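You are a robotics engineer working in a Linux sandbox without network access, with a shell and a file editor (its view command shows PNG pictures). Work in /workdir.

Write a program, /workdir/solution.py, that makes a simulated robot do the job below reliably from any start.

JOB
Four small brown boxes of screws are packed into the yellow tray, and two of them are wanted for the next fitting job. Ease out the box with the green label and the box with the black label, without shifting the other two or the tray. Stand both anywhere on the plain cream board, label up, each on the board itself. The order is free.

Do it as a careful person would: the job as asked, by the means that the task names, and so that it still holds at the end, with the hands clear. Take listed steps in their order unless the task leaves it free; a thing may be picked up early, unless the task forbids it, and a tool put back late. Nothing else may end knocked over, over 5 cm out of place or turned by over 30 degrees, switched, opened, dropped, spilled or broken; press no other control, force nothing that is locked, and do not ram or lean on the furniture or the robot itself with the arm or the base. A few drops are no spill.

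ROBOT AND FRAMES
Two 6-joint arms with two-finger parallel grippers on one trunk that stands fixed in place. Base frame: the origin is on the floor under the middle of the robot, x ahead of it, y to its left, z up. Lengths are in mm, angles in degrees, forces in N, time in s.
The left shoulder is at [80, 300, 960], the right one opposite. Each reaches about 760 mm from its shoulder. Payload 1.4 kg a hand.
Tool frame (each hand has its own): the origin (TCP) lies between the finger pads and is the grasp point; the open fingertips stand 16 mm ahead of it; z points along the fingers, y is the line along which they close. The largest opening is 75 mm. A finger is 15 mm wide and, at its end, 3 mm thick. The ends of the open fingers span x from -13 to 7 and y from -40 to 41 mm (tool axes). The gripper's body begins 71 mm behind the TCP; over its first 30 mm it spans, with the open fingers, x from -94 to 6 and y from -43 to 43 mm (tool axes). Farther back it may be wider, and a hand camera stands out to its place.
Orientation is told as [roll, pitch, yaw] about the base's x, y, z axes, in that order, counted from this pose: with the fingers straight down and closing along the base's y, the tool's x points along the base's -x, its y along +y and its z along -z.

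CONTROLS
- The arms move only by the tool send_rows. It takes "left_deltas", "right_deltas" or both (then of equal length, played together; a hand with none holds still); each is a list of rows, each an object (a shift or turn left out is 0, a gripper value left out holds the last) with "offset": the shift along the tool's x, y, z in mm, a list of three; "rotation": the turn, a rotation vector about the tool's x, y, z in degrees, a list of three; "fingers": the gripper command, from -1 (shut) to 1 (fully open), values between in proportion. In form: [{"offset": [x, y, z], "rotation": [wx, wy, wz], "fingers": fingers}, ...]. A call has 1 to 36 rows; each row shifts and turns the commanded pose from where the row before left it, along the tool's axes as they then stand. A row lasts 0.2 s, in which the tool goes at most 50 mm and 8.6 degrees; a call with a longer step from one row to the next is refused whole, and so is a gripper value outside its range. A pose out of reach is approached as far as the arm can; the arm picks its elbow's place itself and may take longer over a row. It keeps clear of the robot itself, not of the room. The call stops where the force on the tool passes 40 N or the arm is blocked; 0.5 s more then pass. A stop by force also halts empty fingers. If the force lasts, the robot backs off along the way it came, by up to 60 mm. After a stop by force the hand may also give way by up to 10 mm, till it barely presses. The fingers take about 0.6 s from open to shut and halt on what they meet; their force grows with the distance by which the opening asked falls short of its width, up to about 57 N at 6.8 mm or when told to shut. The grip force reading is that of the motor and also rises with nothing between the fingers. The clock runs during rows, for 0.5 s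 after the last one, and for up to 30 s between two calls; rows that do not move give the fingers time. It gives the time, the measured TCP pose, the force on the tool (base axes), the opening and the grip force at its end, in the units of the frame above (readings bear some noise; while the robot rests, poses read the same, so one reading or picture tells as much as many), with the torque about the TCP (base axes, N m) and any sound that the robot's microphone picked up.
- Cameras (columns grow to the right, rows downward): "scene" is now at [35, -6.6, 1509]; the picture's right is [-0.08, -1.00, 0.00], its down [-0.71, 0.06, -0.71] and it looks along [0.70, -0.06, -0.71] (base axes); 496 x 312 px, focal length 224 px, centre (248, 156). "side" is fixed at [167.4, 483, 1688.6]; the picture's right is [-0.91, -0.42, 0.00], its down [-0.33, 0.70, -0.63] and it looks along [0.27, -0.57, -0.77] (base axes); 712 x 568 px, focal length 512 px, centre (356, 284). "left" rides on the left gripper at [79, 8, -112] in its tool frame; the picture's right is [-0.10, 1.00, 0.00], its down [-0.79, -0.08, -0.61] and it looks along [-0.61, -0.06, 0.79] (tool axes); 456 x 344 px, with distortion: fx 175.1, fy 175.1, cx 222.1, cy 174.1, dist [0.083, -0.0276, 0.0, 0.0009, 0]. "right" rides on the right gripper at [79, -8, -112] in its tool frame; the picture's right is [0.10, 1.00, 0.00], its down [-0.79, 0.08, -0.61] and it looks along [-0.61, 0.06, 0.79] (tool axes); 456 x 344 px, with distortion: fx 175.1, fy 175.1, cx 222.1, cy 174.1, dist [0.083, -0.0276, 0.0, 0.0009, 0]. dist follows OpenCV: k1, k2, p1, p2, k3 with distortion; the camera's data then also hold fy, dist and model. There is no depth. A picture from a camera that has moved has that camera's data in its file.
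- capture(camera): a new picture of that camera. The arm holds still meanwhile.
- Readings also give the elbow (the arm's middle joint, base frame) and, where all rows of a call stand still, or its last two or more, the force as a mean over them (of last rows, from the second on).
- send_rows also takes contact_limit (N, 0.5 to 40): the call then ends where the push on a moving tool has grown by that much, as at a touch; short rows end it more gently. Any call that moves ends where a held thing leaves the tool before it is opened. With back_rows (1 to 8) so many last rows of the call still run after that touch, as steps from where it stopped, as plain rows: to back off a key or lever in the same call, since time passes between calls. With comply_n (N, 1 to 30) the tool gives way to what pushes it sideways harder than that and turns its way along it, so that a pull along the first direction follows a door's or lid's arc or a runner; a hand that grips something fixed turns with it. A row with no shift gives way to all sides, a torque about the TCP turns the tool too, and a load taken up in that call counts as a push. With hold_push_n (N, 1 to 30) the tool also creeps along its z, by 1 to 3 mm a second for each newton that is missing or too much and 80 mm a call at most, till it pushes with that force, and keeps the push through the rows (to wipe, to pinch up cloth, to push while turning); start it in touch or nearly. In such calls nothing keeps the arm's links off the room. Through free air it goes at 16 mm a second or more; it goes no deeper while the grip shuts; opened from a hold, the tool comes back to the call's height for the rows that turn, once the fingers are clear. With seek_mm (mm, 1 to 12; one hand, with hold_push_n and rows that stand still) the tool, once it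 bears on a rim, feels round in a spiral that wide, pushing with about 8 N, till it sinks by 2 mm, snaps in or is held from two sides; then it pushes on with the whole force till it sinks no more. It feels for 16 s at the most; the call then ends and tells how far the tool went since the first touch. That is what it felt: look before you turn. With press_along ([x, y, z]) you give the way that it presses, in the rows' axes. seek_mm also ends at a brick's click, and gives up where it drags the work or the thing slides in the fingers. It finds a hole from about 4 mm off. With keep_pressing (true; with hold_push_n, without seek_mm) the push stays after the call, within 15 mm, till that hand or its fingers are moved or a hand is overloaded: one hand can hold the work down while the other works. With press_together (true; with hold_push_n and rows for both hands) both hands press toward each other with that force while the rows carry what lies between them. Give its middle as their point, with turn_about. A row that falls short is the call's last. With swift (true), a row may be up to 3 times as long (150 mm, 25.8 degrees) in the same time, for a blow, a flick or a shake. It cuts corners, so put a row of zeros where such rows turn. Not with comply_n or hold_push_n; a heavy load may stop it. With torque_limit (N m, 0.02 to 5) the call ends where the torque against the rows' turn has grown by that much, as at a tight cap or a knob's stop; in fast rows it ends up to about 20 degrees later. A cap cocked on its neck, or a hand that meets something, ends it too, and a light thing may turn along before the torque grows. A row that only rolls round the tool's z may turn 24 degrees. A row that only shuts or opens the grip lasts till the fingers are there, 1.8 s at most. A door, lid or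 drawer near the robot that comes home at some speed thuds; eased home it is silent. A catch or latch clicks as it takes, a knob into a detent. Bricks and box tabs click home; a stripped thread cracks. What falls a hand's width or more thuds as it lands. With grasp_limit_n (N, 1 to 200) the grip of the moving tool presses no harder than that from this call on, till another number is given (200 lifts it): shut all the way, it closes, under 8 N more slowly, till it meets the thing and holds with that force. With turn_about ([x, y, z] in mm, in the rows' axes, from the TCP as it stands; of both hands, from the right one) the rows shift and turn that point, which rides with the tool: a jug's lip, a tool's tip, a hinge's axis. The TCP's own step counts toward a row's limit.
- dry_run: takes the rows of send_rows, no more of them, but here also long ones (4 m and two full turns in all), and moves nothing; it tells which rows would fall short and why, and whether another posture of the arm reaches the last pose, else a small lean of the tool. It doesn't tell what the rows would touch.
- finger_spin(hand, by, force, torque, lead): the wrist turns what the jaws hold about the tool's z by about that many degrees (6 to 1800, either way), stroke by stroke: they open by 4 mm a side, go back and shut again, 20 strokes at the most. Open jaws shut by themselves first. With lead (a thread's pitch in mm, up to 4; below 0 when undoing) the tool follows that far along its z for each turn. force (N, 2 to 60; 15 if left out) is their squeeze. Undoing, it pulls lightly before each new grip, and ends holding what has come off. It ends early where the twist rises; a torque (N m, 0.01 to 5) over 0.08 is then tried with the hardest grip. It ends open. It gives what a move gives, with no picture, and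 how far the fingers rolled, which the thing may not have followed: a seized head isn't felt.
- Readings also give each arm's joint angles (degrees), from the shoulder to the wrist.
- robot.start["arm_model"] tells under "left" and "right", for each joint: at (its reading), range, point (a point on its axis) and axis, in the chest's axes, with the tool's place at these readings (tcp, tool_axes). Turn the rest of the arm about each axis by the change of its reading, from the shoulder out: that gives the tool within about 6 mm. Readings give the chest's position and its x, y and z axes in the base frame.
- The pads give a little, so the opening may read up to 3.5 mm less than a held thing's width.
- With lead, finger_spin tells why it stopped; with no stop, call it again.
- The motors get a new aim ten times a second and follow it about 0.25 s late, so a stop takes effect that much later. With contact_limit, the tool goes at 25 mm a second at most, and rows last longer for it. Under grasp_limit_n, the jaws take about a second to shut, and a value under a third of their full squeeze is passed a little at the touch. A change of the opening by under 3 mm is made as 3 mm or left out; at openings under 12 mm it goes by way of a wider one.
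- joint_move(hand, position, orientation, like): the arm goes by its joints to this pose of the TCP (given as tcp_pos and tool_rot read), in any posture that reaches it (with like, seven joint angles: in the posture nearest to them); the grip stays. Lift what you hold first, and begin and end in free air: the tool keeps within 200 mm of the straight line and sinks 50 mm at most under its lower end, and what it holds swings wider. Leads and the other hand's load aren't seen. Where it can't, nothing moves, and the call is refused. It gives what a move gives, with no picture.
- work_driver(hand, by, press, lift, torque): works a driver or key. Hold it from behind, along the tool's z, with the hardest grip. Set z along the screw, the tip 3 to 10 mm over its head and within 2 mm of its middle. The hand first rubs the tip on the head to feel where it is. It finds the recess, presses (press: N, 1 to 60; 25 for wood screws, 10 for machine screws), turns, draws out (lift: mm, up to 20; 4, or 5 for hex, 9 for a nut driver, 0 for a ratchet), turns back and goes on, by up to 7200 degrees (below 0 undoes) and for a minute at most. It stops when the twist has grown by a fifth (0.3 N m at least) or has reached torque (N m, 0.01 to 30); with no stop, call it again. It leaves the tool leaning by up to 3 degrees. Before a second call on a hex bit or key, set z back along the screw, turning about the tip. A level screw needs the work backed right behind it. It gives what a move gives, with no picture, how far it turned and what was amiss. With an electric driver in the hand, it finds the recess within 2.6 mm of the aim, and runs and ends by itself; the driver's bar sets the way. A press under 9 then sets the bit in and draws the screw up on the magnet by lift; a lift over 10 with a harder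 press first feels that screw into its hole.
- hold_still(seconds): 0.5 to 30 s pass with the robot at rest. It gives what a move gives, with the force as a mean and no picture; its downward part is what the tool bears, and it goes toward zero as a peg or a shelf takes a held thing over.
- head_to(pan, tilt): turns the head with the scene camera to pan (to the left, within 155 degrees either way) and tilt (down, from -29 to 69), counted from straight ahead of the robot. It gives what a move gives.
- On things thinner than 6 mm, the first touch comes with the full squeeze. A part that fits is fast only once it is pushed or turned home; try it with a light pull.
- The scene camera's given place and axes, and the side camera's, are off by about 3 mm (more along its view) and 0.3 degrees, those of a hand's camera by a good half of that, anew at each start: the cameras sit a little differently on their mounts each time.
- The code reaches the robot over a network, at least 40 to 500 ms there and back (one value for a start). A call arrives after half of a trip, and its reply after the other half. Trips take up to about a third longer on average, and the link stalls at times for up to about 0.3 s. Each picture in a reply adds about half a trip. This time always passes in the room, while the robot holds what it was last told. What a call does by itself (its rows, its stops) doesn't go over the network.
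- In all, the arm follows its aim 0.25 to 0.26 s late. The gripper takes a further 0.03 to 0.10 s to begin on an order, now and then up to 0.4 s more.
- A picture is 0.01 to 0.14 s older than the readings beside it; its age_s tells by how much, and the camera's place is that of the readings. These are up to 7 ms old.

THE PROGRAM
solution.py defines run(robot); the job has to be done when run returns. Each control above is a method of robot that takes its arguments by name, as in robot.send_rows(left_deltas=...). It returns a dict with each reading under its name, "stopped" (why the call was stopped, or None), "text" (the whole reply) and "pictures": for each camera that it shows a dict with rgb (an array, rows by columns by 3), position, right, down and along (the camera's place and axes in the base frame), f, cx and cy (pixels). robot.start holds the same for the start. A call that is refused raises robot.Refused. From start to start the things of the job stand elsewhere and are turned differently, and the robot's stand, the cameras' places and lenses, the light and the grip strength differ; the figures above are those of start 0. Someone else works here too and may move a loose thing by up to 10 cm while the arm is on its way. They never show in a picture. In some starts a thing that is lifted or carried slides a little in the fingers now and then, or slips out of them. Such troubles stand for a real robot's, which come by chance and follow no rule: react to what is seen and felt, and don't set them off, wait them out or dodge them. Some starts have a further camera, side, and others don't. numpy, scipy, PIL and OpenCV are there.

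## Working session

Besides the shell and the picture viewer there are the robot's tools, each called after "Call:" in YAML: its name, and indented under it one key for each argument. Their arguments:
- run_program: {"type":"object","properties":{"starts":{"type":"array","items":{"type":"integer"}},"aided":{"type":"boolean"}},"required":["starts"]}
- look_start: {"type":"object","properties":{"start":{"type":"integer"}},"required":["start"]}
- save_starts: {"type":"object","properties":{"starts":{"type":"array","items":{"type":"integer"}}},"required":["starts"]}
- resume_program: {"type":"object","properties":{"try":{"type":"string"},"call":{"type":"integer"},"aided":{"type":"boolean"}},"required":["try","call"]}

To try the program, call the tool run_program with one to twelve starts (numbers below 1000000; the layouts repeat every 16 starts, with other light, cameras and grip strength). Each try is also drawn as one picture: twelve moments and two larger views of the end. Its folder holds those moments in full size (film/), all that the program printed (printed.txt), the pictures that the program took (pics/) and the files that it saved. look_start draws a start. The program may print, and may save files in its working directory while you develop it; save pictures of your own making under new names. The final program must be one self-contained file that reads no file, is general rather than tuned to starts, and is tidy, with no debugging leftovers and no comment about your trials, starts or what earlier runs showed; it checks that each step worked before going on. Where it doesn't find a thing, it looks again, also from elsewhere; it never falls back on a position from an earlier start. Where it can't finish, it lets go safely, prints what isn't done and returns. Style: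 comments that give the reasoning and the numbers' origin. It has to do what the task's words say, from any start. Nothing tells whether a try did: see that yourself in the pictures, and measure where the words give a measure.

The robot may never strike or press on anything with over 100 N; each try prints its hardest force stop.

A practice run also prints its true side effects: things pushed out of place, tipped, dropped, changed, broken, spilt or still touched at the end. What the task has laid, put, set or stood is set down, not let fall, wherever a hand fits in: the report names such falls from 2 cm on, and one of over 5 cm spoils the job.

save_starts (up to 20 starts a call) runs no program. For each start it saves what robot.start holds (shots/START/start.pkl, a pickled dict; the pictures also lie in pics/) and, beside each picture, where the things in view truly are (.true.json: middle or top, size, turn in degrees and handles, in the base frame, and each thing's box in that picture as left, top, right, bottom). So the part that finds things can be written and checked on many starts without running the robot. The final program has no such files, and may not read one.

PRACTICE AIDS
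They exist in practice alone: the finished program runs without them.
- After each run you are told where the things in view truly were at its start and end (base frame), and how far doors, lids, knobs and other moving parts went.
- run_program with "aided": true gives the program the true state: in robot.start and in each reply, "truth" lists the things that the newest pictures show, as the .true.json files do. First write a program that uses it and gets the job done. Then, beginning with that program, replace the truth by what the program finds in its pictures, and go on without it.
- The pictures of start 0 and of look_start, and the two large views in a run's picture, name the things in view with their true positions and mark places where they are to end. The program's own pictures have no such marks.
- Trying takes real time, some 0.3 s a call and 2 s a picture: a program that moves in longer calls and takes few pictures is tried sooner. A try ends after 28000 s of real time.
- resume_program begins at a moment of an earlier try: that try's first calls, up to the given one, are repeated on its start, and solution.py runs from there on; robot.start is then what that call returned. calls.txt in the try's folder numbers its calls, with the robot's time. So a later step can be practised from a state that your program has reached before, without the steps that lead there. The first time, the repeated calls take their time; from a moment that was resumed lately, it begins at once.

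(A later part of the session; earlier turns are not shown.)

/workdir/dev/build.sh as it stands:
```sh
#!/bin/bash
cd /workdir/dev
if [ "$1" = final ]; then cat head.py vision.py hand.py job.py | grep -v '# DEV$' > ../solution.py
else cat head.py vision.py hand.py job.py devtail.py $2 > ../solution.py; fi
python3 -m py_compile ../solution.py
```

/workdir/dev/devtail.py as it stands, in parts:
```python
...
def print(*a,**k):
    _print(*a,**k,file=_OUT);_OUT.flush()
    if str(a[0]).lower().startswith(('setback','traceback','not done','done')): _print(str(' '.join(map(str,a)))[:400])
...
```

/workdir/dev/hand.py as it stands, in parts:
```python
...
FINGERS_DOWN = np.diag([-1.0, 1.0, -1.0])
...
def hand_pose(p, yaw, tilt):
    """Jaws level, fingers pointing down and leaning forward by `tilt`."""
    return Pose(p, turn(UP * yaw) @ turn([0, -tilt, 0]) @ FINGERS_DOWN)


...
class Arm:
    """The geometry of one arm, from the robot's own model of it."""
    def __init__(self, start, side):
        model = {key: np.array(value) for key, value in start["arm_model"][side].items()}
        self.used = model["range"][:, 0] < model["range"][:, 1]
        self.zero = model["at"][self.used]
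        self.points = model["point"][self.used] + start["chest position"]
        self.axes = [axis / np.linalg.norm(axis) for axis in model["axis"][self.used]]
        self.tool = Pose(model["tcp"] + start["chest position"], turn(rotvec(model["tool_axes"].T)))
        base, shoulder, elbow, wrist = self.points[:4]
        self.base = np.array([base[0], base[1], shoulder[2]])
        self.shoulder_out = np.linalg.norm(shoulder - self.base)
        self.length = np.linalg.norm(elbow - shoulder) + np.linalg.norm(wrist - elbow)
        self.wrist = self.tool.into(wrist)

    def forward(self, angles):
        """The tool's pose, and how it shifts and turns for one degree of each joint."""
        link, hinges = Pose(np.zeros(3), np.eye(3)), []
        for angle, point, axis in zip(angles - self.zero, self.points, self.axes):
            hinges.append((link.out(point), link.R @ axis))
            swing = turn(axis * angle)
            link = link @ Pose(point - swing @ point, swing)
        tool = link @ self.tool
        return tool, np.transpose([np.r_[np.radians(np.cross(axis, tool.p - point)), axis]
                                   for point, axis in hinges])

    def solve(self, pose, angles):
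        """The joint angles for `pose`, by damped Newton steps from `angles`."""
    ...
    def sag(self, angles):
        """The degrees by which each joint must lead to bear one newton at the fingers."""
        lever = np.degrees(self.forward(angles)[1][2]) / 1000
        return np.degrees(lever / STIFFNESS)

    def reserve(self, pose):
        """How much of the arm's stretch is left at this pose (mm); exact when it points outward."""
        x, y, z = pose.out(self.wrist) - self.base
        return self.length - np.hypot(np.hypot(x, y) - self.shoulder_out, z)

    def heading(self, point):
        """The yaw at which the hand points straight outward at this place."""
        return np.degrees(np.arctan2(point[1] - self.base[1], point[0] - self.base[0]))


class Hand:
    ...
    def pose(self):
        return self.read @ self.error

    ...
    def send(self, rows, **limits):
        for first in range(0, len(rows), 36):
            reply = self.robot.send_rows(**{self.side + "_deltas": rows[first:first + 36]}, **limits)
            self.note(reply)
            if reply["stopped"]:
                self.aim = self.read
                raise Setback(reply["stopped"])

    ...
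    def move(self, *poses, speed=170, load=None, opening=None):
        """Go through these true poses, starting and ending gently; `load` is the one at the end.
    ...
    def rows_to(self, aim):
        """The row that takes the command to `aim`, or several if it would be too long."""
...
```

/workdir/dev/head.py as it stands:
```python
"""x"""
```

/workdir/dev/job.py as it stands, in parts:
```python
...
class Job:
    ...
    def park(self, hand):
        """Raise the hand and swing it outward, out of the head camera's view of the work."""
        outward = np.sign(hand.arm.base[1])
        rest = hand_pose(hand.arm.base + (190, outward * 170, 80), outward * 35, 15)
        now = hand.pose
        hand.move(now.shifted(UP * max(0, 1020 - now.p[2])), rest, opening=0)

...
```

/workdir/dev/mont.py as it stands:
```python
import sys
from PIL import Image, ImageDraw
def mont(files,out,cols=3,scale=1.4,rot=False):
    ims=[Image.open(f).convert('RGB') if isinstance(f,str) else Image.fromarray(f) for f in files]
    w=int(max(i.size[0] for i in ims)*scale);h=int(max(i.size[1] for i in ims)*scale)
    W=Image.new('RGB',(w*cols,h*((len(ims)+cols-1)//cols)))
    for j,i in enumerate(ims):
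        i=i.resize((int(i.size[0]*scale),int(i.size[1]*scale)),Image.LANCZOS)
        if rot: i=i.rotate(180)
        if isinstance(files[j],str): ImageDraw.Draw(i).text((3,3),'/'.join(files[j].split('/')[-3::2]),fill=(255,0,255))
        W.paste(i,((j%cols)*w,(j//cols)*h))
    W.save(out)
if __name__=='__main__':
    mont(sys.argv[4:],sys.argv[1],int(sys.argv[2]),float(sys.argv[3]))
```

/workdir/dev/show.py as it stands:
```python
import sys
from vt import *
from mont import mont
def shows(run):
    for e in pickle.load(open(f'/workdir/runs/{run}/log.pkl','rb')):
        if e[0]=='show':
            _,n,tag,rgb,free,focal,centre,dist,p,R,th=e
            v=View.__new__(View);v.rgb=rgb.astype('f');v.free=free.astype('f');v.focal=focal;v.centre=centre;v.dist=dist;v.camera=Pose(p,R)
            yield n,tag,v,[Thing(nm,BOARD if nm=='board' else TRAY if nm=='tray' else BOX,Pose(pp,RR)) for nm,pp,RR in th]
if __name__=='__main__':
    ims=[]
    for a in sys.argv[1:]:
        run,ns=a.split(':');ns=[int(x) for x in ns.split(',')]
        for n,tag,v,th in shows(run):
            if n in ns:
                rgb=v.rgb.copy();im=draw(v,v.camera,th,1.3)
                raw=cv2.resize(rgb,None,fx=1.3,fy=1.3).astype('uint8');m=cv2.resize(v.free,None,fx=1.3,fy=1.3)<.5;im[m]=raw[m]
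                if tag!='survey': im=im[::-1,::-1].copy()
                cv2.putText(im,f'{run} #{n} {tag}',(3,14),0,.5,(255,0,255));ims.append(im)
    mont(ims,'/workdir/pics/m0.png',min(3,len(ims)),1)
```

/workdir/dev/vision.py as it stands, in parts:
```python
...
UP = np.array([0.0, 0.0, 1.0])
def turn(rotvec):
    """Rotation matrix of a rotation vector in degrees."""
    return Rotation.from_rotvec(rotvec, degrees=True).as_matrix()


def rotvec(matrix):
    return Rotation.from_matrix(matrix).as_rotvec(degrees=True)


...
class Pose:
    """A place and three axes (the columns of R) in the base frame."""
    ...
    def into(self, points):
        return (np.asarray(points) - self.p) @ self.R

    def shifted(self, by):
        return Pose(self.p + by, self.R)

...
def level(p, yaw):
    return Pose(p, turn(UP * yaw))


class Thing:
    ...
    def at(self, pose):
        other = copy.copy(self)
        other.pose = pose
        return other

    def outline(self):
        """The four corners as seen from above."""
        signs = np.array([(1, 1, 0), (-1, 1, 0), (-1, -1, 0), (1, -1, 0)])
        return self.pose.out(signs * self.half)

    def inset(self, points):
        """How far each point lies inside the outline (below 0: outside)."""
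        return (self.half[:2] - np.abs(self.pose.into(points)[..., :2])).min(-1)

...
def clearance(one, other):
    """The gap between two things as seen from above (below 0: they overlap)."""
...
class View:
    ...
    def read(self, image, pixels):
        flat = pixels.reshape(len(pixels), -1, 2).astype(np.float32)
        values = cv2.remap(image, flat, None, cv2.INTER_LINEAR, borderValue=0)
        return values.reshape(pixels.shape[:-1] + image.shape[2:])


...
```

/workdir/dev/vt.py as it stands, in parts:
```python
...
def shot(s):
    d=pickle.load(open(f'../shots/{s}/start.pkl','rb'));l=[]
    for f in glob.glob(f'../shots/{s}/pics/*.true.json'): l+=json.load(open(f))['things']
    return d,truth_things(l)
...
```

```bash
cd /workdir; for s in 2 3 4 6; do echo "== $s"; tail -16 runs/005_start$s/dev.txt | cut -c1-190; done; cd dev; python3 show.py 005_start4:$(grep -o '#[0-9]*' ../runs/005_start4/dev.txt | tail -2 | tr -d '#' | paste -sd,)
```

```text
== 2
[53] t=71.6 r 2 rows [480.2, -166.5, 959.4] [2.0, -47.6, -0.1] F [-3.5, -2.6, 2.8] gap 68.2 0.0 
 #27 look err [  2.  -10.9  -4.7] [-1.2  2.4 -1.5] board:1.00/1 tray:0.50/4 green:0.88/32 purple:0.88/32 blue:0.77/26 black:0.00/0
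  miss -5 [ 1.1 -0.6  2.1] [ 0.  -0.3 -0.2]
[55] t=73.2 r 2 rows [479.4, -165.8, 957.1] [2.0, -47.6, 0.0] F [-3.0, -2.3, 1.8] gap 58.1 25.9 
   TRUTH green [480.0, -172.0, 930.0] -180 0
 #28 look err [  2.  -11.1  -4.6] [-1.2  2.4 -1.4] board:1.00/1 tray:0.80/5 green:0.77/30 purple:0.84/32 blue:0.88/25 black:0.00/0
  held [16.3  0.7 15.2] [   0.2 -134.8   -0.3]
[57] t=75.1 r 5 rows [480.1, -163.3, 961.2] [2.6, -47.6, 0.0] F [-3.9, -1.6, -4.5] gap 57.8 25.4 
   TRUTH green [480.0, -169.0, 933.0] -179 0
  lift miss [ 0.6  3.1 -0.3  0.5 -0.   0.5] load 2.5 1.9
[58] t=76.5 r 4 rows [482.4, -167.2, 966.3] [2.4, -48.6, -0.7] F [1.5, 2.1, -3.0] gap 57.8 26.3 
   TRUTH green [482.0, -170.0, 937.0] -180 1
  lift miss [ 2.8 -0.9  4.9  0.3 -1.  -0.3] load 4.0 2.6
[59] t=79.1 r 8 rows [488.9, -162.9, 1012.4] [4.1, -51.4, -1.8] F [-3.9, -2.1, -2.9] gap 14.6 0.0 STOP stopped in row 4 (right hand): the held thing left the tool; the commanded pose is now 
   TRUTH green [484.0, -168.0, 930.0] -179 0
setback stopped in row 4 (right hand): the held thing left the tool; the commanded pose is now the measured one
== 3
 #7 look err [-8.7  2.3 -3. ] [ 1.3  1.8 -1.5] board:0.00/0 tray:1.00/2 green:0.90/31 blue:0.82/34 purple:0.87/31 black:0.94/32
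  miss -5 [ 0.7  0.6 -0.1] [-0.1 -1.1  0.3]
[17] t=28.9 r 2 rows [580.3, -295.3, 956.3] [-2.0, -47.8, 2.6] F [-3.3, -0.4, -0.2] gap 59.0 29.0 
 #8 look err [-8.8  2.1 -3. ] [ 1.3  1.7 -1.4] board:0.00/0 tray:1.00/2 green:0.88/32 blue:0.89/38 purple:0.90/29 black:0.82/28
  held [16.7 -0.3 14.9] [   0.3 -133.9   -0.1]
[19] t=31.2 r 5 rows [579.1, -295.7, 958.8] [-2.1, -47.5, 2.7] F [-0.6, 0.1, -4.9] gap 59.0 27.9 
   TRUTH black [578.0, -297.0, 931.0] -180 1
  lift miss [-1.3 -0.3 -1.  -0.1  0.3 -0.1] load 2.5 2.6
[20] t=32.6 r 3 rows [579.0, -296.0, 959.3] [-2.0, -47.5, 2.7] F [2.0, -2.0, -5.3] gap 59.0 27.8 
  lift miss [-1.4 -0.6 -0.5 -0.1  0.3 -0. ] load 4.0 4.9
[21] t=34.0 r 3 rows [582.4, -294.4, 962.0] [-1.6, -48.4, 2.5] F [-1.9, -0.6, -5.1] gap 59.0 28.3 
   TRUTH black [581.0, -296.0, 933.0] -180 0
  lift miss [ 2.1  1.   2.1  0.2 -0.6  0.1] load 5.5 5.8
[22] t=36.8 r 8 rows [597.5, -295.3, 1059.0] [-2.8, -56.9, 3.1] F [-1.3, -0.4, -0.2] gap 19.2 0.0 STOP stopped in row 6 (right hand): the held thing left the tool; the commanded pose is now 
   TRUTH black [582.0, -296.0, 930.0] -180 0
setback stopped in row 6 (right hand): the held thing left the tool; the commanded pose is now the measured one
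== 4
  lift miss [ 6.7  0.   9.4  0.1 -2.1 -0.5] load 4.0 2.9
[55] t=87.8 r 8 rows [530.8, -224.9, 1029.9] [2.4, -45.5, -1.7] F [-4.0, -0.5, -5.1] gap 58.5 27.4 
   TRUTH green [531.0, -224.0, 1012.0] -180 1
  lift miss [ 1.   0.2  7.6  0.  -1.1  0.1] load 2.0
 #27 held  green:0.90/30
 #28 look err [7.5 6.  0.5] [-1.9  0.  -0.9] board:0.91/11 tray:0.64/11 purple:0.81/37 blue:1.00/28 black:0.00/0
  held [12.4 -0.7 15.9] [   0.1 -135.1   -1.1]
  spot [526.5  -6.5 945.5] 32 reserve 74
[57] t=91.7 r 13 rows [519.9, -15.4, 983.0] [3.7, -44.9, 30.4] F [3.0, 0.9, 1.7] gap 58.5 27.0 
   TRUTH green [521.0, -16.0, 963.0] -147 0
  carry miss [-1.4  1.1  0.1 -0.1 -0.1 -0.1] load 2.0
 #29 held  green:0.93/27
 #30 look err [ 0.3 15.  -1.3] [-1.3 -0.2 -2.8] board:0.21/39 tray:0.19/16 purple:0.50/8 blue:0.00/0 black:0.62/29
  held [12.7 -0.5 15.5] [   0.  -135.4   -1. ]
  box miss [-4.8  6.8 16.5  0.4  0.5 -2.1]
setback the board is not where it was seen
== 6
  lift miss [ 3.   0.9  3.   0.4 -0.8 -0. ] load 5.3
 #8 held  black:0.83/29
 #9 look err [ -3.8  -1.5 -13.6] [-0.8  3.6 -1.7] board:0.00/0 tray:0.60/10 green:0.83/35 blue:0.84/37 purple:0.97/31
  held [13.2 -0.4 16.9] [   0.6 -134.6   -0.6]
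  spot [433.7 168.  945.5] 36 reserve 28
[23] t=37.5 r 23 rows [433.5, 170.6, 997.8] [2.0, -49.0, 36.6] F [-6.4, -9.2, -9.7] gap 59.0 31.1 
   TRUTH black [441.0, 158.0, 958.0] -144 1
  carry miss [-0.3  0.6 -0.5  0.3  0.2 -0.1] load 4.7
 #10 held  black:0.83/29
 #11 look err [  3.5 -12.5 -18.1] [-4.5  3.6 -1.4] board:1.00/21 tray:0.00/0 green:0.00/0 blue:0.00/0 purple:0.00/0
  held [13.2 -0.5 17.2] [   0.3 -134.9   -0.9]
  box miss [ 5.4 -9.4 12.2 -1.5  0.8  0.2]
[25] t=39.6 r 3 rows [425.9, 177.9, 983.1] [2.8, -48.7, 36.0] F [-1.5, -3.6, -1.9] gap 59.0 31.4 STOP stopped in row 3 (right hand): the arm was blocked; the commanded pose is now the measur
   TRUTH black [434.0, 166.0, 946.0] -144 0
setback stopped in row 3 (right hand): the arm was blocked; the commanded pose is now the measured one
   TRUTH black [434.0, 166.0, 945.0] -144 0
```

View /workdir/pics/m0.png

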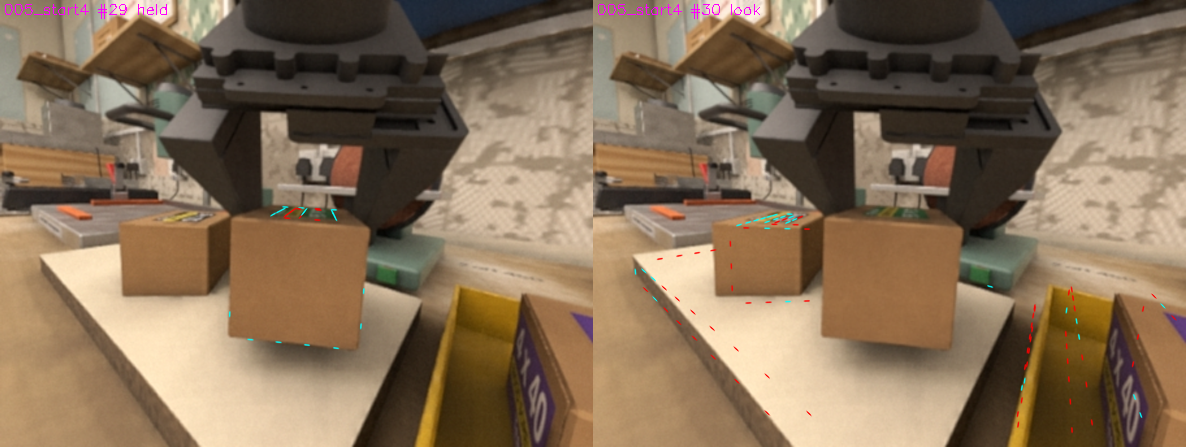

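```bash
cd /workdir/dev; cat > leads.py <<'E'
import sys,pickle
from vision import *
exec(open('hand.py').read())
np.set_printoptions(precision=1,suppress=True,linewidth=200)
def go(run,lo,hi):
    log=pickle.load(open(f'../runs/{run}/log.pkl','rb'))
    st=log[0][3];A=Arm(st,'right')
    rd=lambda r:Pose(r['right_tcp_pos'],Rotation.from_euler('xyz',r['right_tool_rot'],degrees=True).as_matrix()@FINGERS_DOWN)
    aim=rd(st);n=0;q0=A.zero
    for e in log[1:]:
        if e[0]!='call': continue
        n+=1;_,name,kw,r=e
        if name=='send_rows' and 'right_deltas' in kw:
            a0=aim
            for row in kw['right_deltas']: aim=aim@Pose(row.get('offset',[0,0,0]),turn(row.get('rotation',[0,0,0])))
            q=np.array(r['right_joint angles'])[A.used];qc=A.solve(aim,A.solve(aim,q))
            if lo<=n<=hi: print(n,len(kw['right_deltas']),'q',q,'dq',q-q0,'lead',qc-q,'sag/N',A.sag(q)[1:4].round(2)*100,'cart',aim.p-rd(r).p,'daim',aim.p-a0.p,'res',round(A.reserve(aim)),r['stopped'] and 'STOP' or '')
            q0=q
            if r['stopped']: aim=rd(r)
if __name__=='__main__':
    for a in sys.argv[1:]:
        r,lo,hi=a.split(':');print(r);go(r,int(lo),int(hi))
E
python3 leads.py 005_start6:15:26 004_start0:18:28 005_start5:17:36; grep -E "carry miss|box miss" ../runs/005_start{2,4,5,7}/dev.txt | cut -c9-120
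```

```text
005_start6
15 2 q [  9.    1.4 118.6  10.9  95.1   4.6] dq [ 0.   0.   0.4 -0.5 -0.1 -0.2] lead [-0.   0.9 -0.1  0.1 -0.1 -0.1] sag/N [-29. -28. -87.] cart [ 0.3 -0.6 -5.2] daim [0. 0. 0.] res 201 
17 5 q [  9.1   1.3 118.1  11.6  95.    4.6] dq [ 0.1 -0.1 -0.5  0.7 -0.1  0. ] lead [-0.1 -1.3 -1.3 -1.7  0.1 -0.1] sag/N [-29. -28. -87.] cart [10.9  0.8 23.6] daim [10.2  1.3 30.9] res 195 
18 3 q [  9.3   1.3 117.8  12.4  95.2   4.8] dq [ 0.2  0.  -0.3  0.8  0.2  0.2] lead [-0.1 -1.8 -1.7 -3.6  0.4 -0. ] sag/N [-29. -28. -86.] cart [17.6  1.5 34.4] daim [ 5.7  1.6 11.7] res 193 
19 3 q [  9.    1.3 117.8  12.1  95.4   4.7] dq [-0.3  0.   0.  -0.3  0.2 -0.1] lead [-0.2 -2.2 -1.2 -5.5  0.3 -0.3] sag/N [-29. -28. -87.] cart [21.2  1.  39.9] daim [ 4.8 -3.   6.4] res 194 
20 3 q [  9.2   1.2 117.7  10.5  95.3   4.5] dq [ 0.2 -0.1 -0.1 -1.6 -0.1 -0.2] lead [ 0.1 -2.5 -1.3 -5.8 -0.1 -0.1] sag/N [-29. -29. -90.] cart [20.6  4.1 45.3] daim [ 4.7  5.9 10.5] res 194 
21 8 q [  9.   -0.7 103.4  27.4  94.9   4.7] dq [ -0.2  -1.9 -14.3  16.9  -0.4   0.2] lead [-0.2 -2.5 -2.1 -4.5  0.1  0.1] sag/N [-29. -29. -89.] cart [14.9  0.9 46.5] daim [-7.8 -4.  69.9] res 144 
23 23 q [ 53.8  43.4  51.8  36.6 100.9  11.3] dq [ 44.8  44.1 -51.6   9.2   6.    6.6] lead [ 0.2 -1.4 -2.5 -3.7  0.3 -0.4] sag/N [-42. -29. -86.] cart [ 8.2 13.4 43.2] daim [-53.9 427.2 -45.9] res 24 
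25 3 q [ 54.8  43.7  54.5  34.1 101.3  12.5] dq [ 1.   0.3  2.7 -2.5  0.4  1.2] lead [ 0.2 -4.  -1.1 -5.8  1.3  0.1] sag/N [-42. -29. -85.] cart [ 9.9 13.  65.2] daim [-6.   7.   7.2] res 30 STOP
004_start0
18 3 q [  1.   12.5 103.9  16.3  91.4  -0.1] dq [ 0.3 -0.4 -0.3 -1.1  0.4  0. ] lead [-0.  -2.7 -2.2 -5.3 -0.1  0.2] sag/N [-32. -28. -84.] cart [23.1  0.7 51.4] daim [ 4.8  3.9 10.7] res 145 
19 8 q [ 0.7 11.2 91.3 30.5 91.   0. ] dq [ -0.3  -1.3 -12.6  14.2  -0.4   0.1] lead [-0.2 -2.7 -2.3 -4.5 -0.3  0.1] sag/N [-32. -28. -83.] cart [16.4 -0.1 50.5] daim [-7.7 -2.1 60. ] res 107 
21 23 q [43.1 52.3 34.9 45.5 89.  -0.3] dq [ 42.4  41.1 -56.4  15.   -2.   -0.3] lead [ 0.1 -2.7 -0.  -5.2 -0.5 -0.3] sag/N [-43. -28. -84.] cart [ 8.7 11.2 43. ] daim [-28.  432.5 -38.4] res 9 
23 4 q [43.5 47.8 47.6 37.2 88.7  0.1] dq [ 0.4 -4.5 12.7 -8.3 -0.3  0.4] lead [ 0.2 -3.7 -1.4 -5.2 -0.4  0.4] sag/N [-42. -28. -84.] cart [ 9.3 14.1 63. ] daim [-6.9  3.   1.3] res 21 
25 3 q [43.9 46.9 50.2 33.8 89.4  1.1] dq [ 0.4 -0.9  2.6 -3.4  0.7  1. ] lead [ 0.3 -3.7 -0.4 -5.9 -0.   0.4] sag/N [-43. -29. -88.] cart [ 8.4 14.1 59.7] daim [-0.1  5.  -3.8] res 25 
27 8 q [44.2 46.8 51.4 33.  89.9  1.1] dq [ 0.3 -0.1  1.2 -0.8  0.5  0. ] lead [ 0.  -1.   0.8 -0.3 -0.5  0.4] sag/N [-43. -29. -87.] cart [-2.9  0.5  4.6] daim [-13.1 -13.  -59.8] res 29 
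28 2 q [44.2 46.8 51.4 33.  89.9  1.1] dq [0. 0. 0. 0. 0. 0.] lead [ 0.  -1.   0.8 -0.3 -0.5  0.4] sag/N [-43. -29. -87.] cart [-2.9  0.5  4.3] daim [0. 0. 0.] res 29 
005_start5
17 2 q [ 14.4  17.5 100.1  18.3  98.9  11.7] dq [ 0.1  0.   0.1 -0.1 -0.1  0. ] lead [ 0.2  1.  -0.1  0.6  0.4  0.2] sag/N [-33. -27. -78.] cart [-1.7  0.  -8.6] daim [0. 0. 0.] res 139 
19 5 q [14.4 17.4 99.5 19.6 99.1 12.1] dq [ 0.  -0.1 -0.6  1.3  0.2  0.4] lead [ 0.2 -1.1 -1.2 -1.8  0.4 -0.2] sag/N [-33. -27. -77.] cart [11.2  2.8 21.6] daim [11.1  2.4 31.9] res 134 
20 4 q [14.3 17.4 99.4 19.6 99.  11.8] dq [-0.1  0.  -0.1  0.  -0.1 -0.3] lead [-0.1 -2.  -1.6 -3.7 -0.1 -0.3] sag/N [-33. -27. -77.] cart [18.8  3.5 36.9] daim [ 8.2 -0.  16.1] res 132 
21 3 q [14.4 17.3 99.4 19.4 98.6 11.5] dq [ 0.1 -0.1  0.  -0.2 -0.4 -0.3] lead [ 0.2 -2.6 -1.9 -5.   0.5 -0.1] sag/N [-33. -27. -77.] cart [23.1  5.7 47.9] daim [ 4.7  4.4 12. ] res 131 
22 3 q [14.3 17.2 99.2 18.4 99.1 11.9] dq [-0.1 -0.1 -0.2 -1.   0.5  0.4] lead [-0.2 -3.  -2.2 -5.   0.6  0. ] sag/N [-33. -28. -80.] cart [23.7  3.1 54.3] daim [ 5.2 -4.3 11.1] res 130 
23 8 q [14.4 15.7 84.8 34.6 98.8 11.7] dq [  0.1  -1.5 -14.4  16.2  -0.3  -0.2] lead [ 0.2 -2.4 -2.2 -4.3  0.3 -0.1] sag/N [-33. -28. -79.] cart [15.9  5.  46.9] daim [-10.    3.1  63.3] res 90 
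25 23 q [ 53.6  61.4  21.1  54.  100.7  13.1] dq [ 39.2  45.7 -63.7  19.4   1.9   1.4] lead [ 0.1 -1.5 -5.  -2.5  0.2 -0.4] sag/N [-43. -26. -77.] cart [ 8.5 12.1 54.9] daim [-93.  390.4 -45.6] res 0 
27 10 q [ 53.9  61.3  18.8  52.9 101.2  12.9] dq [ 0.3 -0.1 -2.3 -1.1  0.5 -0.2] lead [ 0.2 -1.9 -2.1 -4.8  1.  -0.3] sag/N [-44. -27. -83.] cart [ 9.7 12.2 47.9] daim [ 4.3  7.8 11.4] res -1 
29 10 q [ 54.   61.3  16.2  50.8 101.2  13.4] dq [ 0.1  0.  -2.6 -2.1  0.   0.5] lead [ 0.3 -3.6  0.  -6.4  1.1  0.1] sag/N [-44. -28. -92.] cart [ 7.7 10.7 58.7] daim [ 3.1  7.8 34.7] res -1 
31 7 q [ 54.2  60.7  23.9  51.1 101.3  13.4] dq [ 0.2 -0.6  7.7  0.3  0.1  0. ] lead [ 0.1 -2.6 -1.7 -3.8  0.5  0. ] sag/N [-43. -27. -78.] cart [ 8.3 11.4 49.4] daim [ -8.7  -9.8 -55.7] res 1 
32 2 q [ 54.2  59.7  19.5  48.7 101.3  13.3] dq [ 0.  -1.  -4.4 -2.4  0.  -0.1] lead [ 0.1 -1.6  2.7 -1.4  0.5  0.1] sag/N [-44. -28. -93.] cart [-0.4 -0.8  3.1] daim [0. 0. 0.] res 1 
34 8 q [ 57.   33.8  50.1  44.9 103.6  14.9] dq [  2.8 -25.9  30.6  -3.8   2.3   1.6] lead [ 0.3 -1.   0.4 -0.3  0.4  0.4] sag/N [-39. -28. -91.] cart [-2.3 -0.6  7.9] daim [-64.6 -48.3  69.8] res 26 
35 20 q [-39.9  -6.1  96.   76.2  88.4  -3.3] dq [-96.9 -39.9  45.9  31.3 -15.2 -18.2] lead [ 0.1  0.3 -0.3  0.2  0.5  0.3] sag/N [-17. -19.  -9.] cart [-0.3 -0.6  0.4] daim [-133.4 -616.9  -50.6] res 126 
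005_start2/dev.txt:  carry miss [-1.5 -0.9 -3.8 -0.1  0.4  0. ] load 4.3
005_start2/dev.txt:  box miss [  4.9 -10.7  12.   -1.6   1.    0.9]
005_start2/dev.txt:  box miss [ 2.1 -7.5 10.4 -0.9  0.4 -2.6]
005_start2/dev.txt:  box miss [ 2.6 -5.1  8.6  0.4 -1.2 -0.1]
005_start4/dev.txt:  carry miss [-4.  -2.  -4.1 -0.2  0.5 -0.1] load 3.8
005_start4/dev.txt:  box miss [ 1.2 -8.5 10.6 -1.6  2.1  1.3]
005_start4/dev.txt:  box miss [-2.1 -6.8  1.1 -0.8  1.1  0.1]
005_start4/dev.txt:  box miss [-0.4 -1.   2.   0.1  0.1 -0. ]
005_start4/dev.txt:  carry miss [-1.4  1.1  0.1 -0.1 -0.1 -0.1] load 2.0
005_start4/dev.txt:  box miss [-4.8  6.8 16.5  0.4  0.5 -2.1]
005_start5/dev.txt:  carry miss [-28.7 -36.2 -10.7  -1.2   0.6   0.7] load 4.5
005_start5/dev.txt:  box miss [-29.8 -42.3   4.8  -2.2   1.9   0.9]
005_start5/dev.txt:  box miss [-25.2 -37.   25.7   0.9  -1.4   1. ]
005_start5/dev.txt:  box miss [-17.6 -26.5  49.5   4.9  -4.9   0.6]
005_start5/dev.txt:  carry miss [-0.8 -0.8 -1.3 -0.3  0.5  0.1] load 2.2
005_start5/dev.txt:  box miss [-4.9 -2.5 15.  -0.8 -0.2 -2.1]
005_start5/dev.txt:  box miss [-2.7  3.4 10.9  0.4  1.   0.1]
005_start5/dev.txt:  box miss [ 3.2  1.8 -0.1  0.2 -0.4  0.3]
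005_start7/dev.txt:  carry miss [-7.7 -7.1  3.9  2.2 -2.1 -0.1] load 4.2
005_start7/dev.txt:  box miss [ -5.1 -12.   19.    1.2   0.5  -0.2]
005_start7/dev.txt:  box miss [ 1.2 -0.6 37.4  4.2 -3.6  0.1]
005_start7/dev.txt:  box miss [-2.9 -4.3  1.8 -0.2  0.6 -0. ]
005_start7/dev.txt:  carry miss [-1.9 -0.8  0.2  0.   0.2 -0.3] load 2.1
005_start7/dev.txt:  box miss [-2.8 -2.5 18.4 -0.5  1.4 -1.2]
005_start7/dev.txt:  box miss [-5.4 -3.   2.6 -1.4  1.  -0.8]
005_start7/dev.txt:  box miss [-1.2  0.6  1.2 -0.2  0.3 -0. ]
```

```bash
cd /workdir/dev; python3 - <<'E'
s=open('hand.py').read()
a=s.index("        base, shoulder, elbow, wrist = self.points[:4]"); b=s.index("    def forward")
s=s[:a]+'''        base, shoulder, elbow, wrist, _, roll = self.points
        self.base = np.array([base[0], base[1], shoulder[2]])
        self.shoulder_out = np.linalg.norm(shoulder - self.base)
        self.length = np.linalg.norm(elbow - shoulder) + np.linalg.norm(wrist - elbow)
        # The hand swings sideways about a knuckle, where the last two axes cross. The
        # wrist's pitch axis lies `wrist_back` behind that and `wrist_up` toward the hand's back.
        knuckle = roll + self.axes[5] * ((self.points[4] - roll) @ self.axes[5])
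        self.knuckle = self.tool.into(knuckle)
        self.wrist_up = abs((wrist - knuckle) @ self.axes[4])
        self.wrist_back = np.sqrt(np.sum((wrist - knuckle) ** 2) - self.wrist_up ** 2)

'''+s[b:]
a=s.index("    def reserve"); b=s.index("    def heading")
s=s[:a]+'''    def reserve(self, pose):
        """How much of the arm's stretch is left at this pose (mm)."""
        x, y, up = pose.out(self.knuckle) - self.base
        out = np.hypot(x, y)
        lean = np.arctan2(pose.R[:2, 2] @ (x, y) / out, -pose.R[2, 2])
        sin, cos = np.sin(lean), np.cos(lean)
        return self.length - np.hypot(out - self.shoulder_out - self.wrist_back * sin + self.wrist_up * cos,
                                      up + self.wrist_back * cos + self.wrist_up * sin)

'''+s[b:]
open('hand.py','w').write(s)
E
cat > t5.py <<'E'
from vt import *
exec(open('hand.py').read())
d,T=shot(0);A=Arm(d,'right');print(A.knuckle,A.wrist_up,A.wrist_back,A.length)
for p,yaw in (((490,60,968),40),((490,60,968),0),((490,100,968),75)):
    g=hand_pose(p,yaw,45);q=A.solve(g,A.solve(g,A.zero));print(A.reserve(g), A.length*(1-np.cos(np.radians(q[2]-13.8)/2)),q)
def pair(board,tilt,edge,gap,offs):
    C=[]
    for u in np.arange(-45,46,4):
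        for v in np.arange(-135,136,4):
            p=board.pose.out([u,v,9+27.5])
            if np.hypot(p[0]-60,p[1]+300)>690: continue
            for off in offs:
                yaw=A.heading(p)+off;b=BX.at(level(p,yaw))
                if board.inset(b.outline()).min()>edge: C.append((A.reserve(hand_pose(p+(0,0,22.5+15),yaw,tilt)),off,b))
    C.sort(key=lambda c:-c[0])
    P=np.array([c[2].pose.p for c in C])
    for i,c in enumerate(C):
        for j in np.nonzero(np.linalg.norm(P[:i]-P[i],axis=1)>60+gap)[0]:
            if clearance(c[2],C[j][2])>gap: return c,C[j]
BX=T['green']
for s in (0,2,3,5,7,9,11,12,13,15):
    d,T=shot(s);o=[]
    for tilt,edge,gap,offs in ((45,12,20,(-30,-15,0,15,30)),(50,12,20,(-30,-15,0,15,30)),(45,8,16,(-30,-15,0,15,30))):
        f,n=pair(T['board'],tilt,edge,gap,offs);o.append(f"{f[0]:.0f}/{n[0]:.0f} off {f[1]},{n[1]} {f[2].pose.p[:2].round()}{n[2].pose.p[:2].round()}")
    print(s,T['board'].pose.p[:2],' | '.join(o))
E
python3 t5.py
```

```text
[ -44.     0.  -166.3] 0.011167664035263527 73.95227980271456 516.3116598143979
63.14922134938354 63.08442263161347 [39.9 34.6 71.  29.3 89.9 -0.1]
29.38560791220874 29.343020563521446 [ 46.3  44.5  52.6  48.3 120.8  36.5]
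17.77140744372258 17.729799717555732 [ 37.8  49.8  43.9  47.8  64.7 -28.2]
0 [519. 114.] 39/42 off -15,-15 [500.  70.][548.  -4.] | 59/63 off -15,-15 [500.  70.][548.  -4.] | 46/51 off 0,0 [496.  70.][540.  -0.]
2 [419. 167.] 63/63 off 30,15 [450.  60.][390. 136.] | 82/84 off 30,15 [450.  60.][390. 136.] | 74/89 off 0,0 [394. 124.][442.  56.]
3 [593. 110.] -10/-8 off -15,-15 [572.  67.][616.  -9.] | 10/12 off -15,-15 [572.  67.][616.  -9.] | -3/0 off -15,-15 [568.  59.][608. -13.]
5 [488. 210.] -7/-2 off 15,30 [458. 185.][513. 102.] | 13/16 off 15,30 [458. 185.][513. 102.] | 9/14 off 15,15 [453. 165.][509. 102.]
7 [530. 158.] 3/12 off 0,0 [512. 125.][558.  53.] | 24/33 off 0,0 [512. 125.][558.  53.] | 11/13 off 0,0 [563.  49.][509. 113.]
9 [410. 104.] 109/116 off -15,-15 [394.  63.][447.  -7.] | 130/136 off -15,-15 [394.  63.][447.  -7.] | 119/119 off 0,0 [390.  58.][446.  -3.]
11 [541. 100.] 32/35 off -15,-15 [521.  57.][566. -19.] | 53/56 off -15,-15 [521.  57.][566. -19.] | 40/45 off 0,0 [517.  57.][558. -15.]
12 [444. 107.] 84/114 off 0,0 [421.  86.][451.  -1.] | 105/135 off 0,0 [421.  86.][451.  -1.] | 99/111 off 0,0 [416.  66.][459.  -5.]
13 [507. 117.] 44/55 off -15,-15 [485.  78.][528.   2.] | 64/75 off -15,-15 [485.  78.][528.   2.] | 54/58 off 0,0 [481.  74.][528.   6.]
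15 [503.  99.] 57/64 off -15,-15 [482.  60.][526. -16.] | 77/85 off -15,-15 [482.  60.][526. -16.] | 66/67 off 0,0 [478.  56.][526. -12.]
```

```bash
cd /workdir/dev; cat > x_block.py <<'E'
def _run(robot):
    job=Job(robot);h=job.hand;job.park(h)
    def raw(d,n):
        rows=[]
        for i in range(n): rows+=h.rows_to(h.aim.shifted(np.array(d,float)/n))
        a=h.aim
        try: h.send(rows);st=''
        except Setback as e: st=str(e)
        q=h.arm.solve(h.read,h.angles)
        print('  X',d,n,'lead',a.p-h.read.p,np.linalg.norm(a.p-h.read.p).round(1),rotvec(a.R@h.read.R.T),h.arm.solve(a,q)-q,st[:50])
        return st
    for spot,n,step in (((490,60,990),3,5),((490,60,990),1,5),((490,60,990),8,8),((420,-30,990),3,5)):
        h.move(hand_pose((400,-100,1060),30,45),hand_pose(spot,h.arm.heading(spot),45))
        h.move(h.pose.shifted(UP*(-50 if spot[0]>450 else -70)),speed=40)
        raw((0,0,-25),4)
        for k in range(14):
            if raw((0,0,-step),n): break
        h.aim=h.aim
        h.move(h.pose.shifted(UP*70),speed=40)
E
./build.sh dev x_block.py
```

```text
(no output)
```

Call:
run_program:
  starts: [0]
  aided: true

```text
start 0: the program ran to its end; ended at 102 s after 57 calls; force stops 1, the hardest at 44 N; side effects: none; picture: runs/006_start0/film.png
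truly, at the start (base frame, mm): box of three and a half by sixteen screws middle [530.0, -223.0, 930.0], turned 180.0 degrees; cream panel offcut middle [519.0, 114.0, 909.0], turned -177.0 degrees; box of five by seventy screws middle [530.0, -297.0, 930.0], turned 180.0 degrees; parts tray middle [530.0, -260.0, 917.0], turned 90.0 degrees; box of four by thirty screws middle [530.0, -371.0, 930.0], turned 180.0 degrees; box of four by forty screws middle [530.0, -149.0, 930.0], turned -180.0 degrees; abrasives drawer middle [589.0, 386.0, 782.0], slid to 0.0 (shut 0.0, open 336.0); edging drawer middle [589.0, -147.0, 782.0], slid to 0.0 (shut 0.0, open 336.0); hinge borer middle [660.0, 500.0, 1089.0], turned -90.0 degrees; dowelled frame middle [470.0, -721.0, 915.0], turned -90.0 degrees; disc sander switch middle [657.0, -30.0, 917.0], turned to -8.0 degrees (shut -8.0, open 8.0)
truly, at the end (base frame, mm): box of three and a half by sixteen screws middle [530.0, -223.0, 930.0], turned 180.0 degrees; cream panel offcut middle [523.0, 117.0, 909.0], turned -177.0 degrees; box of five by seventy screws middle [530.0, -297.0, 930.0], turned 180.0 degrees; box of four by forty screws middle [530.0, -149.0, 930.0], turned -180.0 degrees; disc sander switch middle [657.0, -30.0, 917.0], turned to -8.0 degrees (shut -8.0, open 8.0); parts tray middle [530.0, -260.0, 917.0], turned 90.0 degrees; edging drawer middle [589.0, -147.0, 782.0], slid to 0.0 (shut 0.0, open 336.0); abrasives drawer middle [589.0, 386.0, 782.0], slid to 0.0 (shut 0.0, open 336.0); box of four by thirty screws middle [530.0, -371.0, 930.0], turned 180.0 degrees; disc sander disc middle [760.0, 30.0, 1025.0], turned to -0.0 degrees (shut 0.0, open 360.0); disc sander middle [770.0, 30.0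, 1005.0], turned -90.0 degrees; hinge borer middle [660.0, 500.0, 1089.0], turned -90.0 degrees; edging iron dial middle [783.0, -287.0, 961.0], turned to 0.0 degrees (shut 0.0, open 120.0); edging iron middle [793.0, -287.0, 970.0], turned -1.0 degrees
truly, parts that move: abrasives drawer slides from 0 (shut) to 336 (open) mm: 0 at the start, 0 to 0 on the way, 0 at the end; edging drawer slides from 0 (shut) to 336 (open) mm: 0 at the start, 0 to 0 on the way, 0 at the end; disc sander switch turns from -8 (shut) to 8 (open) degrees: -8 at the start, -8 to -8 on the way, -8 at the end; frame stile slides from 0 (shut) to 12 (open) mm: 0 at the start, 0 to 0 on the way, 0 at the end; disc sander disc turns from 0 (shut) to 360 (open) degrees: -0 at the start, -0 to -0 on the way, -0 at the end; hinge borer switch turns from -8 (shut) to 8 (open) degrees: -8 at the start, -8 to -8 on the way, -8 at the end; edging iron dial turns from 0 (shut) to 120 (open) degrees: 0 at the start, 0 to 0 on the way, 0 at the end; hinge borer bit turns from 0 (shut) to 360 (open) degrees: 0 at the start, 0 to 0 on the way, 0 at the end
```

```bash
cd /workdir; grep -E "  X|TRUTH|Trace|Error" runs/006_start0/dev.txt | cut -c1-170
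```

```text
   TRUTH green [530.0, -223.0, 930.0] -180 0
   TRUTH board [519.0, 114.0, 909.0] -177 0
   TRUTH black [530.0, -297.0, 930.0] -180 0
   TRUTH tray [530.0, -260.0, 917.0] 90 0
   TRUTH blue [530.0, -371.0, 930.0] -180 0
   TRUTH purple [530.0, -149.0, 930.0] -180 0
   TRUTH board [520.0, 114.0, 909.0] -177 0
  X (0, 0, -25) 4 lead [-13.7  -9.7 -32.1] 36.2 [-3.8  4.5  0.5] [ 0.1  1.6  1.3  3.  -0.3 -0.3] 
  X (0, 0, -5) 3 lead [-15.3 -11.1 -36.9] 41.4 [-4.3  5.1  0.5] [ 0.1  1.9  1.4  3.4 -0.3 -0.3] 
  X (0, 0, -5) 3 lead [-16.5 -12.7 -41.4] 46.3 [-4.8  5.7  0.5] [ 0.   2.2  1.6  3.6 -0.4 -0.3] 
  X (0, 0, -5) 3 lead [-19.  -14.5 -46.8] 52.5 [-5.4  6.4  0.5] [ 0.   2.4  1.8  4.2 -0.4 -0.3] 
  X (0, 0, -5) 3 lead [-20.6 -15.8 -51.2] 57.4 [-6.   7.1  0.5] [ 0.   2.8  1.7  4.9 -0.4 -0.3] 
  X (0, 0, -5) 3 lead [-22.3 -18.  -55.7] 62.6 [-6.5  7.7  0.5] [-0.   2.9  1.9  5.3 -0.4 -0.3] 
  X (0, 0, -5) 3 lead [-24.9 -20.5 -60.6] 68.6 [-7.2  8.6  0.5] [-0.1  3.   2.1  6.1 -0.5 -0.4] 
  X (0, 0, -5) 3 lead [-27.2 -22.5 -65.2] 74.1 [-7.9  9.3  0.5] [-0.1  3.2  2.2  6.8 -0.5 -0.4] 
  X (0, 0, -5) 3 lead [-28.7 -23.8 -70. ] 79.3 [-8.5 10.   0.4] [-0.   3.6  2.1  7.4 -0.3 -0.3] 
  X (0, 0, -5) 3 lead [-30.9 -25.5 -74.9] 84.9 [-8.9 10.5  0.4] [-0.   3.7  2.6  7.6 -0.3 -0.3] 
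  X (0, 0, -5) 3 lead [-33.5 -27.5 -79.4] 90.4 [-9.7 11.4  0.5] [-0.   3.8  2.4  8.7 -0.4 -0.4] 
  X (0, 0, -5) 3 lead [-35.8 -29.  -83.8] 95.6 [-10.3  12.1   0.5] [ 0.   4.   2.5  9.4 -0.4 -0.3] 
  X (0, 0, -5) 3 lead [-37.7 -31.5 -88.4] 101.1 [-10.9  12.8   0.4] [-0.1  4.1  2.8  9.9 -0.4 -0.3] 
  X (0, 0, -5) 3 lead [-38.5 -31.8 -93.3] 105.8 [-11.   13.    0.5] [-0.   4.5  3.2  9.4 -0.4 -0.4] 
  X (0, 0, -5) 3 lead [-38.8 -32.4 -98. ] 110.3 [-11.3  13.2   0.6] [-0.1  5.   3.2  9.3 -0.4 -0.5] 
   TRUTH board [520.0, 115.0, 909.0] -177 0
  X (0, 0, -25) 4 lead [-12.7  -8.1 -32.5] 35.8 [-3.4  4.3  0.7] [ 0.1  1.8  1.3  2.4 -0.5 -0.3] 
  X (0, 0, -5) 1 lead [-14.7 -10.3 -37.5] 41.5 [-4.   5.   0.6] [ 0.   2.   1.6  2.8 -0.5 -0.3] 
  X (0, 0, -5) 1 lead [-16.5 -12.2 -42.1] 46.8 [-4.6  5.7  0.6] [ 0.   2.2  1.7  3.3 -0.5 -0.3] 
  X (0, 0, -5) 1 lead [-20.3 -13.9 -46.6] 52.7 [-5.4  6.6  0.7] [ 0.1  2.3  1.8  4.3 -0.5 -0.3] 
  X (0, 0, -5) 1 lead [-22.  -15.2 -51.1] 57.6 [-5.9  7.2  0.7] [ 0.1  2.6  1.9  4.8 -0.5 -0.3] 
  X (0, 0, -5) 1 lead [-23.  -17.6 -56.1] 63.1 [-6.4  7.8  0.6] [ 0.   2.9  2.1  5.1 -0.5 -0.3] 
  X (0, 0, -5) 1 lead [-25.5 -19.1 -60.9] 68.7 [-7.1  8.6  0.6] [ 0.1  3.1  2.2  5.9 -0.5 -0.2] 
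  X (0, 0, -5) 1 lead [-27.1 -21.1 -65.4] 73.8 [-7.6  9.3  0.6] [ 0.   3.3  2.2  6.5 -0.5 -0.3] 
  X (0, 0, -5) 1 lead [-29.  -23.8 -69.8] 79.2 [-8.4 10.1  0.5] [-0.1  3.5  2.1  7.5 -0.5 -0.3] 
  X (0, 0, -5) 1 lead [-31.8 -25.6 -74.8] 85.2 [-9.  10.9  0.6] [-0.   3.6  2.4  8.1 -0.6 -0.3] 
  X (0, 0, -5) 1 lead [-34.  -27.1 -79.5] 90.6 [-9.6 11.5  0.6] [-0.   3.8  2.5  8.7 -0.5 -0.3] 
  X (0, 0, -5) 1 lead [-35.9 -28.7 -84.4] 96.1 [-10.   12.1   0.6] [-0.   4.   2.8  8.9 -0.5 -0.3] 
  X (0, 0, -5) 1 lead [-38.3 -31.2 -88.8] 101.6 [-10.7  12.9   0.6] [-0.1  4.1  2.9  9.8 -0.6 -0.3] 
   TRUTH board [522.0, 116.0, 909.0] -177 0
  X (0, 0, -5) 1 lead [ -42.7  -33.6 -101. ] 114.7 [-12.3  14.5   0.9] [ 0.   4.7  3.  11.3 -0.8 -0.6] stopped in row 1 (right hand): the arm was blocked
   TRUTH board [523.0, 117.0, 909.0] -177 0
  X (0, 0, -25) 4 lead [-12.  -10.4 -38.2] 41.4 [-3.4  4.3 -0. ] [-0.1  2.   2.5  1.  -0.1  0.1] 
  X (0, 0, -8) 8 lead [-18.1 -15.3 -46. ] 51.8 [-5.   6.1  0. ] [-0.1  2.2  2.5  3.2 -0.2  0.1] 
  X (0, 0, -8) 8 lead [-21.  -17.7 -53.4] 60.1 [-5.9  7.2 -0.1] [-0.   2.7  2.5  4.1 -0.1  0.1] 
  X (0, 0, -8) 8 lead [-23.9 -20.7 -61. ] 68.7 [-6.9  8.3 -0.1] [-0.1  3.1  2.5  5.1 -0.1  0.1] 
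  X (0, 0, -8) 8 lead [-27.2 -23.6 -68.4] 77.3 [-7.8  9.5  0. ] [-0.1  3.5  2.6  6.2 -0.2  0.1] 
  X (0, 0, -8) 8 lead [-30.3 -26.4 -76.1] 86.1 [-8.8 10.7 -0.1] [-0.1  3.9  2.6  7.2 -0.1  0.1] 
  X (0, 0, -8) 8 lead [-33.6 -29.3 -83.2] 94.4 [-9.8 11.9 -0.1] [-0.1  4.3  2.5  8.6 -0.1  0.1] 
  X (0, 0, -8) 8 lead [ -41.3  -34.  -100.4] 113.8 [-11.8  14.5   0.2] [-0.   5.   3.  10.7 -0.4  0.1] stopped in row 8 (right hand): the arm was blocked
  X (0, 0, -25) 4 lead [  4.1   3.2 -38.8] 39.1 [-0.6  0.7  0.2] [-0.   5.2  2.6 -6.9 -0.1 -0.2] 
  X (0, 0, -5) 3 lead [  4.1   3.2 -43.4] 43.7 [-0.8  0.9  0.2] [-0.   5.9  2.7 -7.4 -0.1 -0.2] 
  X (0, 0, -5) 3 lead [  4.6   3.3 -45.5] 45.9 [-0.9  1.1  0.2] [-0.   6.5  2.5 -7.5 -0.1 -0.2] 
  X (0, 0, -5) 3 lead [  4.2   3.7 -48.8] 49.1 [-1.   1.2  0.2] [ 0.   6.9  2.7 -8.1 -0.1 -0.1] 
  X (0, 0, -5) 3 lead [  3.9   4.2 -53.5] 53.8 [-1.1  1.3  0.3] [ 0.1  7.6  2.9 -8.8 -0.1 -0.2] 
  X (0, 0, -5) 3 lead [  4.3   3.9 -58.2] 58.5 [-1.1  1.4  0.3] [ 0.   8.3  3.1 -9.6 -0.1 -0.2] 
  X (0, 0, -5) 3 lead [  5.5   5.4 -71.3] 71.7 [-1.2  1.6  0.4] [  0.1  10.2   4.  -12.2  -0.2  -0.2] stopped in row 3 (right hand): the force on the to
```

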